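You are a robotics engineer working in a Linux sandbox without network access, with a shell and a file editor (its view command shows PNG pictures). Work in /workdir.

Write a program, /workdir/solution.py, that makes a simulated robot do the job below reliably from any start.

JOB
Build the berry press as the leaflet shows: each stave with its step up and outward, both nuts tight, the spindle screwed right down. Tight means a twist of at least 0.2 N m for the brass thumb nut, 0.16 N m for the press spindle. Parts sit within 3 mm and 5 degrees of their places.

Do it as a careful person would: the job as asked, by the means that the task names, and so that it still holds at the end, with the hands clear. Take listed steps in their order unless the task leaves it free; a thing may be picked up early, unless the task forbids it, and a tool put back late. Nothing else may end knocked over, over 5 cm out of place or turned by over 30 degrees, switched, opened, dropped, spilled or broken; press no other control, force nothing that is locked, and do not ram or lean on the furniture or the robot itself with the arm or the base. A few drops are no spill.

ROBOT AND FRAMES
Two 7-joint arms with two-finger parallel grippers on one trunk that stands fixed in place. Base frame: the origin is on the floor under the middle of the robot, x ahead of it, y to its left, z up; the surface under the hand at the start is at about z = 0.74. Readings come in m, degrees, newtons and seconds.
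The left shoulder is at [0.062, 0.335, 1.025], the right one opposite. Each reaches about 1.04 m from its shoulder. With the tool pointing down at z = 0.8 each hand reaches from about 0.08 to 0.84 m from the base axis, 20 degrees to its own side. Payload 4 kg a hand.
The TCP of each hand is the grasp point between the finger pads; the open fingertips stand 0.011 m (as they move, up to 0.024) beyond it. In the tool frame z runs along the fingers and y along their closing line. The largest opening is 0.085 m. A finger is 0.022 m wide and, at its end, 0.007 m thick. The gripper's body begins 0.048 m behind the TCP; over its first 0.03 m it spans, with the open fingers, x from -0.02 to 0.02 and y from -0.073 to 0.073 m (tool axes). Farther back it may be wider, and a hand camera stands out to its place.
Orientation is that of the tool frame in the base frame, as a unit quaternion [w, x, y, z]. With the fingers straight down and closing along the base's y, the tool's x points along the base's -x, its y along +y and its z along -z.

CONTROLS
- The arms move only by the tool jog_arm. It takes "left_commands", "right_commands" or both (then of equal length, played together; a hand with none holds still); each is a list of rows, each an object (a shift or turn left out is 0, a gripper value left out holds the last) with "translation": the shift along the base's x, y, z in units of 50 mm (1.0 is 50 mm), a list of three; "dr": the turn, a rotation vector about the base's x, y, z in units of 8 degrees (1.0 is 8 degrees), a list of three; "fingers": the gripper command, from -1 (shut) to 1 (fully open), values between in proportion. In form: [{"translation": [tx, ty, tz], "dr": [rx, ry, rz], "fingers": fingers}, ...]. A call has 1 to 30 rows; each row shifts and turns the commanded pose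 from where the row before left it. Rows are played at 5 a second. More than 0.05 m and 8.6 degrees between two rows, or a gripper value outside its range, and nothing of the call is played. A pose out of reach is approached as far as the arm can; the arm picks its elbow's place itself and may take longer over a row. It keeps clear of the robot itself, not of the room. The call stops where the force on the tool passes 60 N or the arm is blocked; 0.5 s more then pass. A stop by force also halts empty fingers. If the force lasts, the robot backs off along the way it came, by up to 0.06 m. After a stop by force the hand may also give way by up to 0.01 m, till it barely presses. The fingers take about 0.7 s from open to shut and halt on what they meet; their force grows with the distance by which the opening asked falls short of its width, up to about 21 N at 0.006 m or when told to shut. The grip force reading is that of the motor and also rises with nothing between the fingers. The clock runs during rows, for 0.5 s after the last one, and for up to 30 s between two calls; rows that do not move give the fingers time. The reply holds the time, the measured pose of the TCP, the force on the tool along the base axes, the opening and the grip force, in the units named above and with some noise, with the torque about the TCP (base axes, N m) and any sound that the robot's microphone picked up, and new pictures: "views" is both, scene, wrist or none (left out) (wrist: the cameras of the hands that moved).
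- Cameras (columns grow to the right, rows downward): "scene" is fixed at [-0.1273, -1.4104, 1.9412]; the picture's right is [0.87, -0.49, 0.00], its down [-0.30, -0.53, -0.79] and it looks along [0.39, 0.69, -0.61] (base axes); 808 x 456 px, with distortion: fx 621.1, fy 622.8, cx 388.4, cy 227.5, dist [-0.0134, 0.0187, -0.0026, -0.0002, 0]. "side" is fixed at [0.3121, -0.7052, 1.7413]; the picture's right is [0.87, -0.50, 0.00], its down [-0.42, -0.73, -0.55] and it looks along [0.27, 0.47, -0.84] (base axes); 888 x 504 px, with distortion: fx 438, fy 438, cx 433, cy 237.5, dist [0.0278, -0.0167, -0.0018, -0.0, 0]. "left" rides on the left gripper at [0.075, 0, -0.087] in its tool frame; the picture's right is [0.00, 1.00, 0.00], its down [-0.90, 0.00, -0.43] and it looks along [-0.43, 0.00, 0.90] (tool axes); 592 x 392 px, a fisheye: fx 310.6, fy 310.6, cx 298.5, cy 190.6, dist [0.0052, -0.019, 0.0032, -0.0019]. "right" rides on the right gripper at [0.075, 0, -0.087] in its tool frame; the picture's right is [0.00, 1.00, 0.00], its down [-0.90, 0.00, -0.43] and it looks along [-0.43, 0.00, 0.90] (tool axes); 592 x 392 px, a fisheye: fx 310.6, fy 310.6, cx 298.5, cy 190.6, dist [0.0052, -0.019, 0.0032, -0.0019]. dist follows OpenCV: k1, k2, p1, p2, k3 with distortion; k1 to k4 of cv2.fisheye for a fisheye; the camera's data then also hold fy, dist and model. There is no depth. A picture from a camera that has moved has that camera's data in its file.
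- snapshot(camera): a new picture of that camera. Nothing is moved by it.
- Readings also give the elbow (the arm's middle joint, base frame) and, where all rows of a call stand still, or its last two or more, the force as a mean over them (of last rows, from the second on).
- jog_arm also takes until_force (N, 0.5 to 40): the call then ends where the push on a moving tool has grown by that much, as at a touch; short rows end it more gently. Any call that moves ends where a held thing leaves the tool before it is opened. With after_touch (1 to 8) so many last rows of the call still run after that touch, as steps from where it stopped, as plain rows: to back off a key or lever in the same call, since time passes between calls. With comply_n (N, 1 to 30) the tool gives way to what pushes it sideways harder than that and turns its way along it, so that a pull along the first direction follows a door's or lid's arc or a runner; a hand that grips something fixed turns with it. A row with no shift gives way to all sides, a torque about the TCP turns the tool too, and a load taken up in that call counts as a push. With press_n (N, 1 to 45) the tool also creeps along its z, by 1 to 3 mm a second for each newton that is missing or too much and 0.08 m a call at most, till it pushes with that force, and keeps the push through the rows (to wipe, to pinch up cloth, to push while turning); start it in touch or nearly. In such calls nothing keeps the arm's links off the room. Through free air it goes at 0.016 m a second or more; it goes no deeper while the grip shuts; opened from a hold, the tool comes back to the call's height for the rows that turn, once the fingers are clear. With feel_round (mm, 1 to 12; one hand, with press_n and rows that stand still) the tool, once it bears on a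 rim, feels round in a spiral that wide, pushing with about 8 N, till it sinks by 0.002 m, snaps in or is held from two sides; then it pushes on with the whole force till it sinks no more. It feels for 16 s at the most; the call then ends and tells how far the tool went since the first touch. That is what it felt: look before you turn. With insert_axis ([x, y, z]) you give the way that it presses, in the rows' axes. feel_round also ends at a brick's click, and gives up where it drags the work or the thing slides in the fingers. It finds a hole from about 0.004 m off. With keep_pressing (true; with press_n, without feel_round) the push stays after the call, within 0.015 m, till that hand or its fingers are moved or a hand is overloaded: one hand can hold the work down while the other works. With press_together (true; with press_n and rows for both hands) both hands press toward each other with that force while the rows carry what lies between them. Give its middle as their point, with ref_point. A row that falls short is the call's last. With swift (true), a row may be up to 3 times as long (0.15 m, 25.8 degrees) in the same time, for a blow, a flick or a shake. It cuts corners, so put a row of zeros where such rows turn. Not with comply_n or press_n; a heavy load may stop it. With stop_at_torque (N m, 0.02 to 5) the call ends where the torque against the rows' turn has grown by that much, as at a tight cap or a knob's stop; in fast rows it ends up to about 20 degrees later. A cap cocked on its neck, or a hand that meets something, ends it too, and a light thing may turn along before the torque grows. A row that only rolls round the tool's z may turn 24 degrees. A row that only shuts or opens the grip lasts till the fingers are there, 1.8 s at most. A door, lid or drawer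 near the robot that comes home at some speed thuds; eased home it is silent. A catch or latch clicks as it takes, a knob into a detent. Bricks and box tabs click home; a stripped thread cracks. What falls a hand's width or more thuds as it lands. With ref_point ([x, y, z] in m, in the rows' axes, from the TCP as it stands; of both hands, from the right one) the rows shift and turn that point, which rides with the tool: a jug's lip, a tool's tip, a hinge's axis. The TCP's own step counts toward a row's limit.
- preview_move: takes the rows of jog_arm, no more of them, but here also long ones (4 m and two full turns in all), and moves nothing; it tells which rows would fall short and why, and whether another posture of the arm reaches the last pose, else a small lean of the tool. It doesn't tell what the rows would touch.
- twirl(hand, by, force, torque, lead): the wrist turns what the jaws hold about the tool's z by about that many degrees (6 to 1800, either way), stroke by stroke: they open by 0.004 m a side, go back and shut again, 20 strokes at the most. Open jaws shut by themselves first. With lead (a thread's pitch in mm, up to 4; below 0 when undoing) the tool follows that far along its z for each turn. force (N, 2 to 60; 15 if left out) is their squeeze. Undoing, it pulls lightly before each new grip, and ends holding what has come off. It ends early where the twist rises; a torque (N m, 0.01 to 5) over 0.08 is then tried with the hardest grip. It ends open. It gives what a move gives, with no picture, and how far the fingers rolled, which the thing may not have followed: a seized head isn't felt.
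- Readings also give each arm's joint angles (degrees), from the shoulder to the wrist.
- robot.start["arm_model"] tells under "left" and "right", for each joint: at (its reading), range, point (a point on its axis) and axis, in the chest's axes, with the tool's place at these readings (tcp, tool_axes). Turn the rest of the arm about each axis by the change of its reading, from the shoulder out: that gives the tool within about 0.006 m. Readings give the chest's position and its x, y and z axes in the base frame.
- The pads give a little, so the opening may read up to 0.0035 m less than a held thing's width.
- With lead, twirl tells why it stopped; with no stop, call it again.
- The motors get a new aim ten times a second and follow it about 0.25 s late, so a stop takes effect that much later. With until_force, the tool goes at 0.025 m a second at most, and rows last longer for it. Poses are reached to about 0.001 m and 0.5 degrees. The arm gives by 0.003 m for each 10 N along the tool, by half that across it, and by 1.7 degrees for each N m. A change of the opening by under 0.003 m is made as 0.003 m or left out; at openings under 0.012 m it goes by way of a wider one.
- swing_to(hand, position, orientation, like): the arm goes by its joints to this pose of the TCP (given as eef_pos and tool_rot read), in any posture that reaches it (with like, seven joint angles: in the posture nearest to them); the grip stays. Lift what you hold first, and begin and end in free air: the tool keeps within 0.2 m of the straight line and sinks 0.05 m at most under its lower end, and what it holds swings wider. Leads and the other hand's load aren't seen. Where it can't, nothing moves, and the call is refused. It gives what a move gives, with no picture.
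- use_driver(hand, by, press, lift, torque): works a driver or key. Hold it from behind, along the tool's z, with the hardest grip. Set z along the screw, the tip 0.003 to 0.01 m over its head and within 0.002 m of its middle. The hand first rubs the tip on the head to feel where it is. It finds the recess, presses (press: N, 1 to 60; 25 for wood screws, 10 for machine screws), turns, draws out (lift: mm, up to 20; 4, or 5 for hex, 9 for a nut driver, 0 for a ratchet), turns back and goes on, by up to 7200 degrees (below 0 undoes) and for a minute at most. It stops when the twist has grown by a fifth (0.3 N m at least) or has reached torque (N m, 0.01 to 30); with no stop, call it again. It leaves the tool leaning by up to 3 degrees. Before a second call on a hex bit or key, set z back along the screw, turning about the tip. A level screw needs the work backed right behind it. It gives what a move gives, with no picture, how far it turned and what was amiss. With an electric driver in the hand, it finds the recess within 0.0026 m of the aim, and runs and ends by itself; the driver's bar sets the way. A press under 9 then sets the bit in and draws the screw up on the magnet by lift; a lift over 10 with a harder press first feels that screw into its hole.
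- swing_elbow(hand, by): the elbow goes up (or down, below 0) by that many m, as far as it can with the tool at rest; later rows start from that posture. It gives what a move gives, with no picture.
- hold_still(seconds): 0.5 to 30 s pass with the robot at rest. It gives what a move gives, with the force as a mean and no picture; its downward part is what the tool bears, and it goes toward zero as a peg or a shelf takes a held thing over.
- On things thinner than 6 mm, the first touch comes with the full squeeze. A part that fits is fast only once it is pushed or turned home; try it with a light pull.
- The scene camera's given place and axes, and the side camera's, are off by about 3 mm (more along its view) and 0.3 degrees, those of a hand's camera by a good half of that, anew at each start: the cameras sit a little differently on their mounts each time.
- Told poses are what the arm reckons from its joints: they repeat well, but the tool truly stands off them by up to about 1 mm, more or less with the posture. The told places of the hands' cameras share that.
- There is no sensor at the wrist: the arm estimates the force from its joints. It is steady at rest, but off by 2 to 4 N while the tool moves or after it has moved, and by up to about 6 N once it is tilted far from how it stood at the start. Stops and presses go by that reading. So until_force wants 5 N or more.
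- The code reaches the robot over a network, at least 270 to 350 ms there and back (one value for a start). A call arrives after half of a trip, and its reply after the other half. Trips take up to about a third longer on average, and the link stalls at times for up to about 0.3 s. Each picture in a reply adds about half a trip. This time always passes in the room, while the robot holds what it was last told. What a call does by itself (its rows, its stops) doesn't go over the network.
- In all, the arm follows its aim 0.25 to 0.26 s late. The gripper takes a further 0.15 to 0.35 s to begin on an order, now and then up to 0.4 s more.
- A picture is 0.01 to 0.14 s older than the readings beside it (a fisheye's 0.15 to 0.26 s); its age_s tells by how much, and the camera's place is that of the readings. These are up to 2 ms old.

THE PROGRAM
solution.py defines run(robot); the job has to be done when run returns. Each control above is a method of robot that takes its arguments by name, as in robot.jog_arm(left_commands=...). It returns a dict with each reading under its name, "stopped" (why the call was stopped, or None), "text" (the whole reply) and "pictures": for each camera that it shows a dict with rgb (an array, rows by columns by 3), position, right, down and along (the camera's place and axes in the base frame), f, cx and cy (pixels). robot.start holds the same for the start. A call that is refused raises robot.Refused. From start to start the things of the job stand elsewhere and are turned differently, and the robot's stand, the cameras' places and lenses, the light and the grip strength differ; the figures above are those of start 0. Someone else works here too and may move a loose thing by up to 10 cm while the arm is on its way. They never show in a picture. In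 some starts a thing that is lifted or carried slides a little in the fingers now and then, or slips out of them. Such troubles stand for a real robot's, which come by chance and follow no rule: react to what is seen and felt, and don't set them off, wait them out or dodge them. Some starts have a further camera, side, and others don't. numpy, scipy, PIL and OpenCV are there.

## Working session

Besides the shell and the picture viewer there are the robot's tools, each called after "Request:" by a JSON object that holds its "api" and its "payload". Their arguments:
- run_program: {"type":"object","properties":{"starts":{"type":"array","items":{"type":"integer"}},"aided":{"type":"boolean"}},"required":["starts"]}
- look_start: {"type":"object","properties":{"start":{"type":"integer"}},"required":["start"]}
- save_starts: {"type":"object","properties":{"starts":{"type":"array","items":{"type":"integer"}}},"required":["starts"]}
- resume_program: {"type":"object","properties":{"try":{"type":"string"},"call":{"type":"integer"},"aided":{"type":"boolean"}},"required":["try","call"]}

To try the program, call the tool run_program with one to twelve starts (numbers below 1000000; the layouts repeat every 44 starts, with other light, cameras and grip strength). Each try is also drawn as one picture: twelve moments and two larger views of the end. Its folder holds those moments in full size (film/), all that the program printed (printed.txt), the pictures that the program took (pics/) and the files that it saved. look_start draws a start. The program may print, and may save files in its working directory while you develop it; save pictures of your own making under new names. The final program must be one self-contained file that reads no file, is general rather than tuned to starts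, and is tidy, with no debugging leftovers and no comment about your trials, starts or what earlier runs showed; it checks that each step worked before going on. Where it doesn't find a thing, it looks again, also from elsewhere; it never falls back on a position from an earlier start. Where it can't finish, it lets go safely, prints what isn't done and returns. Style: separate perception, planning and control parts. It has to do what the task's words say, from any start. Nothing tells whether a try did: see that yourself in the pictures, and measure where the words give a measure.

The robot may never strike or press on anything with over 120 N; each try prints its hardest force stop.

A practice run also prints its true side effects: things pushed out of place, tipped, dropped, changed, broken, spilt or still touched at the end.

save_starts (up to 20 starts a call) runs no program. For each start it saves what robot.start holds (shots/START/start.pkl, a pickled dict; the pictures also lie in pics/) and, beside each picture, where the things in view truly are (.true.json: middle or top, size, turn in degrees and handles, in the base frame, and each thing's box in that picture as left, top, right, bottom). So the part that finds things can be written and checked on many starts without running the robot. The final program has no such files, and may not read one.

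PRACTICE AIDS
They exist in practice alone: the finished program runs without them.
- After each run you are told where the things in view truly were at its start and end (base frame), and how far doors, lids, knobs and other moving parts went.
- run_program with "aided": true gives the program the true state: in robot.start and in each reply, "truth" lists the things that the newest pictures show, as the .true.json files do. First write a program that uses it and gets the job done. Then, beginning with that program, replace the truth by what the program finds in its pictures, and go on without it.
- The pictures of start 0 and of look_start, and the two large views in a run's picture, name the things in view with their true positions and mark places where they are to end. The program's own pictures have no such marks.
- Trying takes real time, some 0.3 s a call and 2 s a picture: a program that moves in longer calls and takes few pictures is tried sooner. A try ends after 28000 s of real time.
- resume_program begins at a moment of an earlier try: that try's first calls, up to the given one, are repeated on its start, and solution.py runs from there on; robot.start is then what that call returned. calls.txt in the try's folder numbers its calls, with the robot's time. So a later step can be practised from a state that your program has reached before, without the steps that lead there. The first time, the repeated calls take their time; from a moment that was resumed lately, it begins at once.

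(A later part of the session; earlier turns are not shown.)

View /workdir/v/a.png

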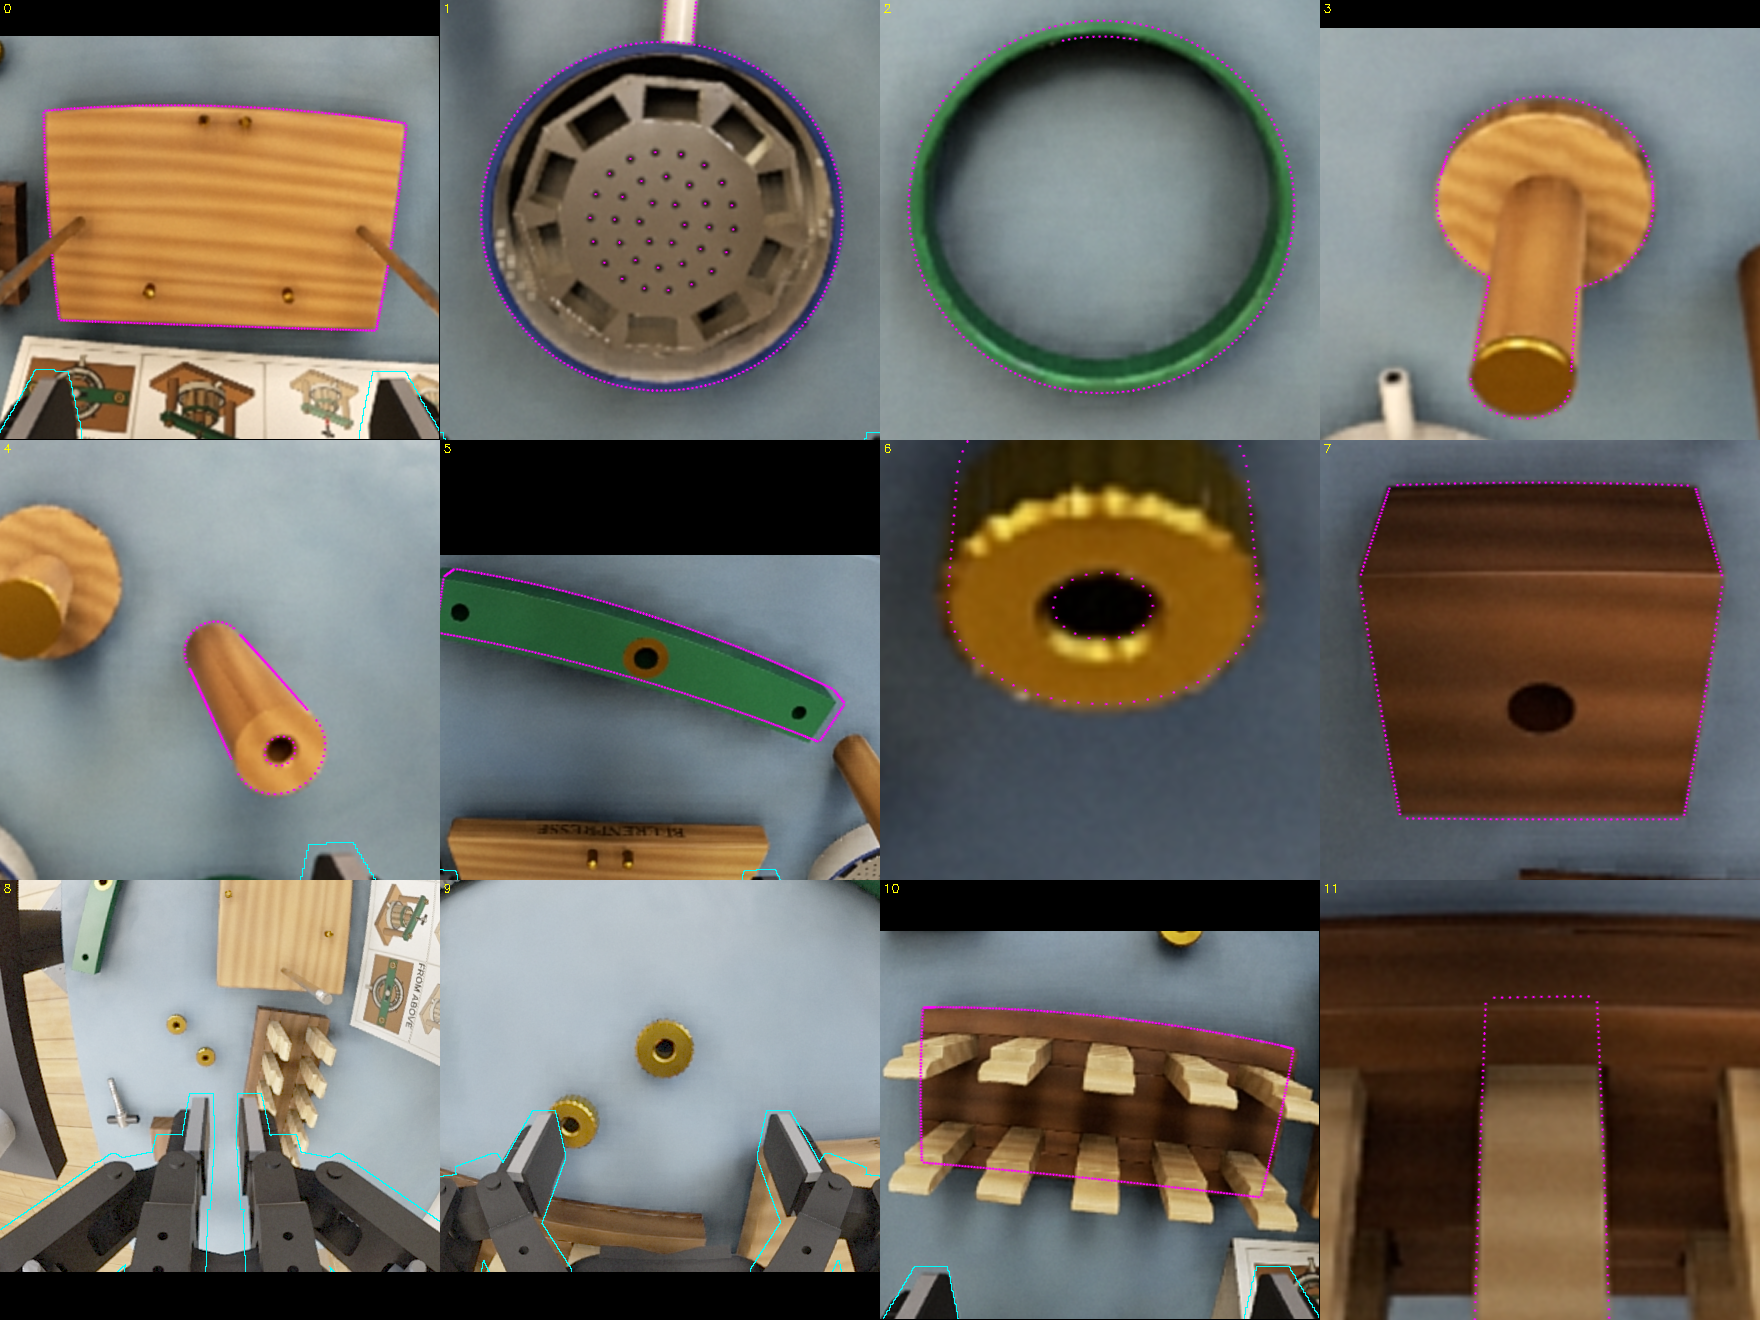

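```bash
cd /workdir && ls && wc -l src/*.py dev/*.py && cat build.py
```

```text
build.py
dev
mont.py
pics
runs
shots
solution.py
src
start0
v
  231 src/a_geometry.py
   76 src/b_shapes.py
  259 src/c_vision.py
   78 src/e_planning.py
  102 src/f_control.py
   38 dev/cal0.py
  746 dev/core.py
   14 dev/dbg.py
   29 dev/e1.py
   40 dev/e2.py
   30 dev/e3.py
   15 dev/e4.py
   31 dev/kin0.py
   10 dev/m1.py
   15 dev/m2.py
   61 dev/util.py
   36 dev/vu.py
   67 dev/xlib.py
 1878 total
import sys, glob
parts=sorted(glob.glob('/workdir/src/[a-z]_*.py'))
text=''.join(open(p).read() for p in parts)
open('/workdir/dev/core.py','w').write(text)
for extra in sys.argv[1:]: text+='\n\n'+open(extra).read()
open('/workdir/solution.py','w').write(text)
```

```bash
cd /workdir && cat src/a_geometry.py src/b_shapes.py
```

```text
"""Builds the berry press shown on the leaflet.

The file has five parts: geometry (frames, solids, the parts' shapes), perception,
planning, control, and the job's steps. Lengths are in m, angles in degrees, and
poses are 4 x 4 matrices in the base frame.
"""
import itertools
import math

import cv2
import numpy as np
from scipy.optimize import least_squares
from scipy.spatial.transform import Rotation

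# =====================================================================================
# Geometry
# =====================================================================================

UP = np.array([0.0, 0.0, 1.0])


class Trouble(Exception):
    """A step did not work out."""


def frame(position=(0, 0, 0), yaw=0.0):
    c, s = math.cos(math.radians(yaw)), math.sin(math.radians(yaw))
    x, y, z = position
    return np.array([[c, -s, 0, x], [s, c, 0, y], [0, 0, 1, z], [0, 0, 0, 1.0]])


def turned(rotation_vector):
    pose = np.eye(4)
    pose[:3, :3] = cv2.Rodrigues(np.radians(np.array(rotation_vector, float)))[0]
    return pose


def shifted(pose, by):
    return frame(by) @ pose


def raised(pose, by):
    return shifted(pose, (0, 0, by))


def inverse(pose):
    back = np.eye(4)
    back[:3, :3] = pose[:3, :3].T
    back[:3, 3] = -pose[:3, :3].T @ pose[:3, 3]
    return back


def apply(pose, points):
    return np.asarray(points, float) @ pose[:3, :3].T + pose[:3, 3]


def place_of(pose):
    return pose[:3, 3].copy()


def yaw_of(pose):
    return math.degrees(math.atan2(pose[1, 0], pose[0, 0]))


def tilt_of(pose):
    return math.degrees(math.acos(np.clip(pose[2, 2], -1, 1)))


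def rotation_between(start, end):
    return Rotation.from_matrix(end[:3, :3] @ start[:3, :3].T).as_rotvec(degrees=True)


def gap(a, b):
    """Level distance between two poses."""
    return math.hypot(a[0, 3] - b[0, 3], a[1, 3] - b[1, 3])


def wrap(angle, period=360.0):
    return (angle + period / 2) % period - period / 2


def heading(yaw):
    return np.array([math.cos(math.radians(yaw)), math.sin(math.radians(yaw)), 0.0])


def bearing(vector):
    return math.degrees(math.atan2(vector[1], vector[0]))


def unit(vectors):
    return vectors / np.maximum(np.linalg.norm(vectors, axis=-1, keepdims=True), 1e-12)


def ring(radius, z, count, first=0.0):
    angles = np.radians(first) + np.arange(count) * 2 * np.pi / count
    return np.stack([radius * np.cos(angles), radius * np.sin(angles), np.full(count, z)], axis=1)


def steps(low, high, spacing):
    return np.linspace(low, high, max(2, int(math.ceil((high - low) / spacing)) + 1))


def _slab(origin, direction, half):
    direction = np.where(np.abs(direction) < 1e-12, 1e-12, direction)
    a, b = (-half - origin) / direction, (half - origin) / direction
    return np.minimum(a, b), np.maximum(a, b)


def _barrel(origin, direction, radius):
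    a = np.maximum(direction[:, 0] ** 2 + direction[:, 1] ** 2, 1e-18)
    b = direction[:, :2] @ origin[:2]
    root = np.sqrt(np.maximum(b * b - a * (origin[:2] @ origin[:2] - radius ** 2), 0))
    return (-b - root) / a, (-b + root) / a


class Box:
    """A cuboid between bounds along the axes of `pose`, which is given in its part's frame."""

    def __init__(self, xs, ys, zs, paint=None, pose=np.eye(4)):
        bounds = np.array([xs, ys, zs], float)
        self.half = np.abs(bounds[:, 1] - bounds[:, 0]) / 2
        self.pose = pose @ frame(bounds.mean(axis=1))
        self.paint = paint

    def distance(self, points):
        over = np.abs(points) - self.half
        return np.linalg.norm(np.maximum(over, 0), axis=-1) + np.minimum(over.max(axis=-1), 0)

    def entry(self, origin, directions):
        """Multiples of `directions` at which rays enter; inf where they miss."""
        near, far = _slab(origin, directions, self.half)
        near, far = near.max(axis=1), far.min(axis=1)
        return np.where((near < far) & (far > 0), near, np.inf)

    def surface(self, spacing):
        axes = [steps(-h, h, spacing) for h in self.half]
        points = np.stack(np.meshgrid(*axes), axis=-1).reshape(-1, 3)
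        return points[(np.abs(points) >= self.half - 1e-9).any(axis=1)]

    def outline(self, eye, spacing):
        """Points on the silhouette, its direction there, and the way into the solid."""
        rows = []
        axes = np.eye(3)
        for face, side in itertools.permutations(range(3), 2):
            along = 3 - face - side
            for sign in (-1, 1):
                if abs(eye[face]) <= self.half[face] or sign * eye[side] > self.half[side]:
                    continue
                corner = axes[face] * self.half[face] * np.sign(eye[face]) + axes[side] * self.half[side] * sign
                reach = self.half[along] - min(0.0015, 0.4 * self.half[along])
                rows += [(corner + axes[along] * t, axes[along], -sign * axes[side])
                         for t in steps(-reach, reach, spacing)]
        return np.array(rows).reshape(-1, 3, 3)


class Tube:
    """A cylinder along the z of `pose`, hollow if it has a bore (a radius)."""

    def __init__(self, radius, zs, paint=None, bore=0.0, pose=np.eye(4)):
        self.radius, self.bore, self.paint = radius, bore, paint
        self.half = np.array([radius, radius, abs(zs[1] - zs[0]) / 2])
        self.pose = pose @ frame((0, 0, (zs[0] + zs[1]) / 2))

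    def distance(self, points):
        r = np.hypot(points[..., 0], points[..., 1])
        across = np.maximum(r - self.radius, self.bore - r) if self.bore else r - self.radius
        over = np.abs(points[..., 2]) - self.half[2]
        return np.hypot(np.maximum(across, 0), np.maximum(over, 0)) + np.minimum(np.maximum(across, over), 0)

    def entry(self, origin, directions):
        near, far = _slab(origin[2], directions[:, 2], self.half[2])
        a, b = _barrel(origin, directions, self.radius)
        near, far = np.maximum(near, a), np.minimum(far, b)
        if self.bore:
            a, b = _barrel(origin, directions, self.bore)
            near = np.where((a < near) & (near < b), b, near)
        return np.where((near < far) & (far > 0), near, np.inf)

    def surface(self, spacing):
        radii = steps(self.bore, self.radius, spacing)
        heights = steps(-self.half[2], self.half[2], spacing)
        circles = {(r, z) for r in radii for z in (heights[0], heights[-1])} | {(self.radius, z) for z in heights}
        return np.vstack([ring(r, z, max(1 if r == 0 else 6, int(2 * np.pi * r / spacing)))
                          for r, z in sorted(circles)])

    def outline(self, eye, spacing):
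        rows = []
        level = math.hypot(eye[0], eye[1])
        for z in (-self.half[2], self.half[2]):
            cap_seen = eye[2] * np.sign(z) > self.half[2]
            for radius, sense in ((self.radius, 1), (self.bore, -1)):
                if radius == 0 or (sense < 0 and not cap_seen):
                    continue
                for out in ring(1.0, 0.0, max(16, int(2 * np.pi * radius / spacing))):
                    wall_seen = sense * (out @ eye - radius) > 0
                    point, tangent = radius * out + z * UP, np.array([-out[1], out[0], 0.0])
                    if cap_seen and (not wall_seen or (sense < 0 and self.bore < 0.01)):
                        rows.append((point, tangent, -sense * out))
                    elif wall_seen and not cap_seen:
                        rows.append((point, tangent, -np.sign(z) * UP))
        if level > self.radius:
            spread = math.degrees(math.acos(self.radius / level))
            for out in (heading(bearing(eye) + spread), heading(bearing(eye) - spread)):
                rows += [(self.radius * out + z * UP, UP, -out)
                         for z in 0.85 * steps(-self.half[2], self.half[2], spacing)]
        return np.array(rows).reshape(-1, 3, 3)


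class Thing:
    """Solids at a pose."""

    def __init__(self, kind, pose, solids=None):
        self.kind, self.pose = kind, pose
        self.solids = SHAPES[kind] if solids is None else solids

    def at(self, pose):
        return Thing(self.kind, pose, self.solids)

    def distance(self, points):
        return np.min([s.distance(apply(inverse(self.pose @ s.pose), points)) for s in self.solids], axis=0)

    def entries(self, eye, directions):
        """One row for each solid: where the rays from `eye` enter it."""
        rows = []
        for solid in self.solids:
            back = inverse(self.pose @ solid.pose)
            rows.append(solid.entry(apply(back, eye), directions @ back[:3, :3].T))
        return np.array(rows)

    def surface(self, spacing=0.008):
        return np.vstack([apply(self.pose @ s.pose, s.surface(spacing)) for s in self.solids])


# Each part's origin lies in the middle of its underside. The x axis points to the base's two
# close pins, along the pan's spout, to the side of a stave that has the step, and along the beam.
TABLE_Z = 0.74
BASE_TOP = 0.026
ROD_Y, ROD_TOP = 0.1, 0.192
PAN_RADIUS, PAN_WALL, PAN_HEIGHT, PAN_PLATE = 0.066, 0.004, 0.03, 0.022
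SLOT_RADIUS, SLOT_FLOOR = 0.044, 0.004
STAVE_STEP, STAVE_LENGTH, TAB_MIDDLE = 0.075, 0.095, -0.0025
HOOP_RADIUS, HOOP_WALL, HOOP_HEIGHT = 0.0505, 0.004, 0.016
STAMP_HEIGHT = 0.097
POST_HEIGHT = 0.124
BEAM_HEIGHT = 0.018
NUT_HEIGHT = 0.014
BLOCK_HEIGHT = 0.036
SHAFT_LENGTH, BAR_Z, SPINDLE_LENGTH = 0.06, 0.07, 0.08

PINS = [(0.0706, -0.0135), (0.0706, 0.0135), (-0.051, -0.051), (-0.051, 0.051)]
PAN_HOLES = np.vstack([ring(r, PAN_PLATE, n, 90) for r, n in ((0.0084, 6), (0.0175, 12), (0.0266, 18))])
RACK_SLOTS = [frame((x, y, 0.005)) for x in (0.026, -0.026) for y in (-0.084, -0.042, 0, 0.042, 0.084)]
ALONG_X = turned((0, 90, 0))
ALONG_Y = turned((-90, 0, 0))

SHAPES = {
    "base": [Box((-0.08, 0.08), (-0.125, 0.125), (0.004, BASE_TOP), "wood")]
    + [Tube(0.004, (BASE_TOP, ROD_TOP), pose=frame((0, y, 0))) for y in (-ROD_Y, ROD_Y)]
    + [Tube(0.0035, (BASE_TOP, BASE_TOP + 0.012), pose=frame((x, y, 0))) for x, y in PINS],
    "pan": [Tube(PAN_RADIUS, (0, PAN_HEIGHT), "enamel", bore=PAN_RADIUS - PAN_WALL),
            Tube(0.053, (0, PAN_PLATE)),
            Tube(0.0055, (PAN_RADIUS, 0.098), "white", pose=frame((0, 0, 0.012)) @ ALONG_X)],
    "stave": [Box((-0.006, 0.006), (-0.01, 0.01), (0, STAVE_STEP), "pale"),
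              Box((-0.006, 0.001), (-0.01, 0.01), (STAVE_STEP, STAVE_LENGTH), "pale")],
    "hoop": [Tube(HOOP_RADIUS, (0, HOOP_HEIGHT), "green", bore=HOOP_RADIUS - HOOP_WALL)],
    "stamp": [Tube(0.036, (0, 0.012), "wood"), Tube(0.013, (0.012, STAMP_HEIGHT), "wood")],
    "post": [Tube(0.015, (0, POST_HEIGHT), "wood", bore=0.005)],
    "beam": [Box((-0.12, 0.12), (-0.016, 0.016), (0, BEAM_HEIGHT), "green")],
    "nut": [Tube(0.0125, (0, NUT_HEIGHT), "brass", bore=0.004)],
    "spindle": [Tube(0.006, (0, SHAFT_LENGTH), "steel"), Tube(0.009, (SHAFT_LENGTH, SPINDLE_LENGTH), "steel"),
                Tube(0.0065, (-0.028, 0.028), "black", pose=frame((0, 0, BAR_Z)) @ ALONG_Y)],
    "rack": [Box((-0.047, 0.047), (-0.106, 0.106), (0, 0.022), "dark")],
    "block": [Box((-0.0315, 0.0315), (-0.0315, 0.0315), (0, BLOCK_HEIGHT), "dark")],
}

MAX_OPENING = 0.085


def fingertip(opening):
    """How far the fingertips stand beyond the TCP; they swing forward as they shut."""
    return math.sqrt(0.0575 ** 2 - (opening / 2 - 0.0057) ** 2) - 0.033


def gripper(pose, opening):
    """The hand as solids in its tool frame."""
    def link(start, end, half_width):
        dy, dz = end[0] - start[0], end[1] - start[1]
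        place = frame((0, *start)) @ turned((-math.degrees(math.atan2(dy, dz)), 0, 0))
        return Box((-half_width, half_width), (-0.006, 0.006), (-0.005, math.hypot(dy, dz) + 0.005), pose=place)

    tip, pad = fingertip(opening), opening / 2
    crank = 0.8 * (1 - opening / MAX_OPENING)
    knuckle = (0.0306 + 0.0315 * math.cos(crank) + 0.0041 * math.sin(crank),
               -0.0835 + 0.0315 * math.sin(crank) - 0.0041 * math.cos(crank))
    solids = []
    for s in (-1, 1):
        solids += [Box((-0.011, 0.011), (s * pad, s * (pad + 0.0075)), (tip - 0.04, tip)),
                   link((s * 0.0132, -0.0775), (s * (pad + 0.0075), tip - 0.0445), 0.0195),
                   link((s * (pad + 0.0075), tip - 0.0445), (s * (pad + 0.0255), tip - 0.051), 0.0135),
                   link((s * knuckle[0], knuckle[1]), (s * (pad + 0.0255), tip - 0.051), 0.0145)]
    solids += [Box((-0.02, 0.02), (-0.04, 0.04), (-0.1, -0.066)),
               Tube(0.0385, (-0.145, -0.095)),
               Box((-0.058, -0.03), (-0.018, 0.018), (-0.118, -0.08)),
               Box((0.062, 0.098), (-0.016, 0.016), (-0.115, -0.081)),
               Box((0.03, 0.077), (-0.046, 0.046), (-0.162, -0.14)),
               Tube(0.047, (-0.35, -0.145))]
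    return Thing("gripper", pose, solids)
```

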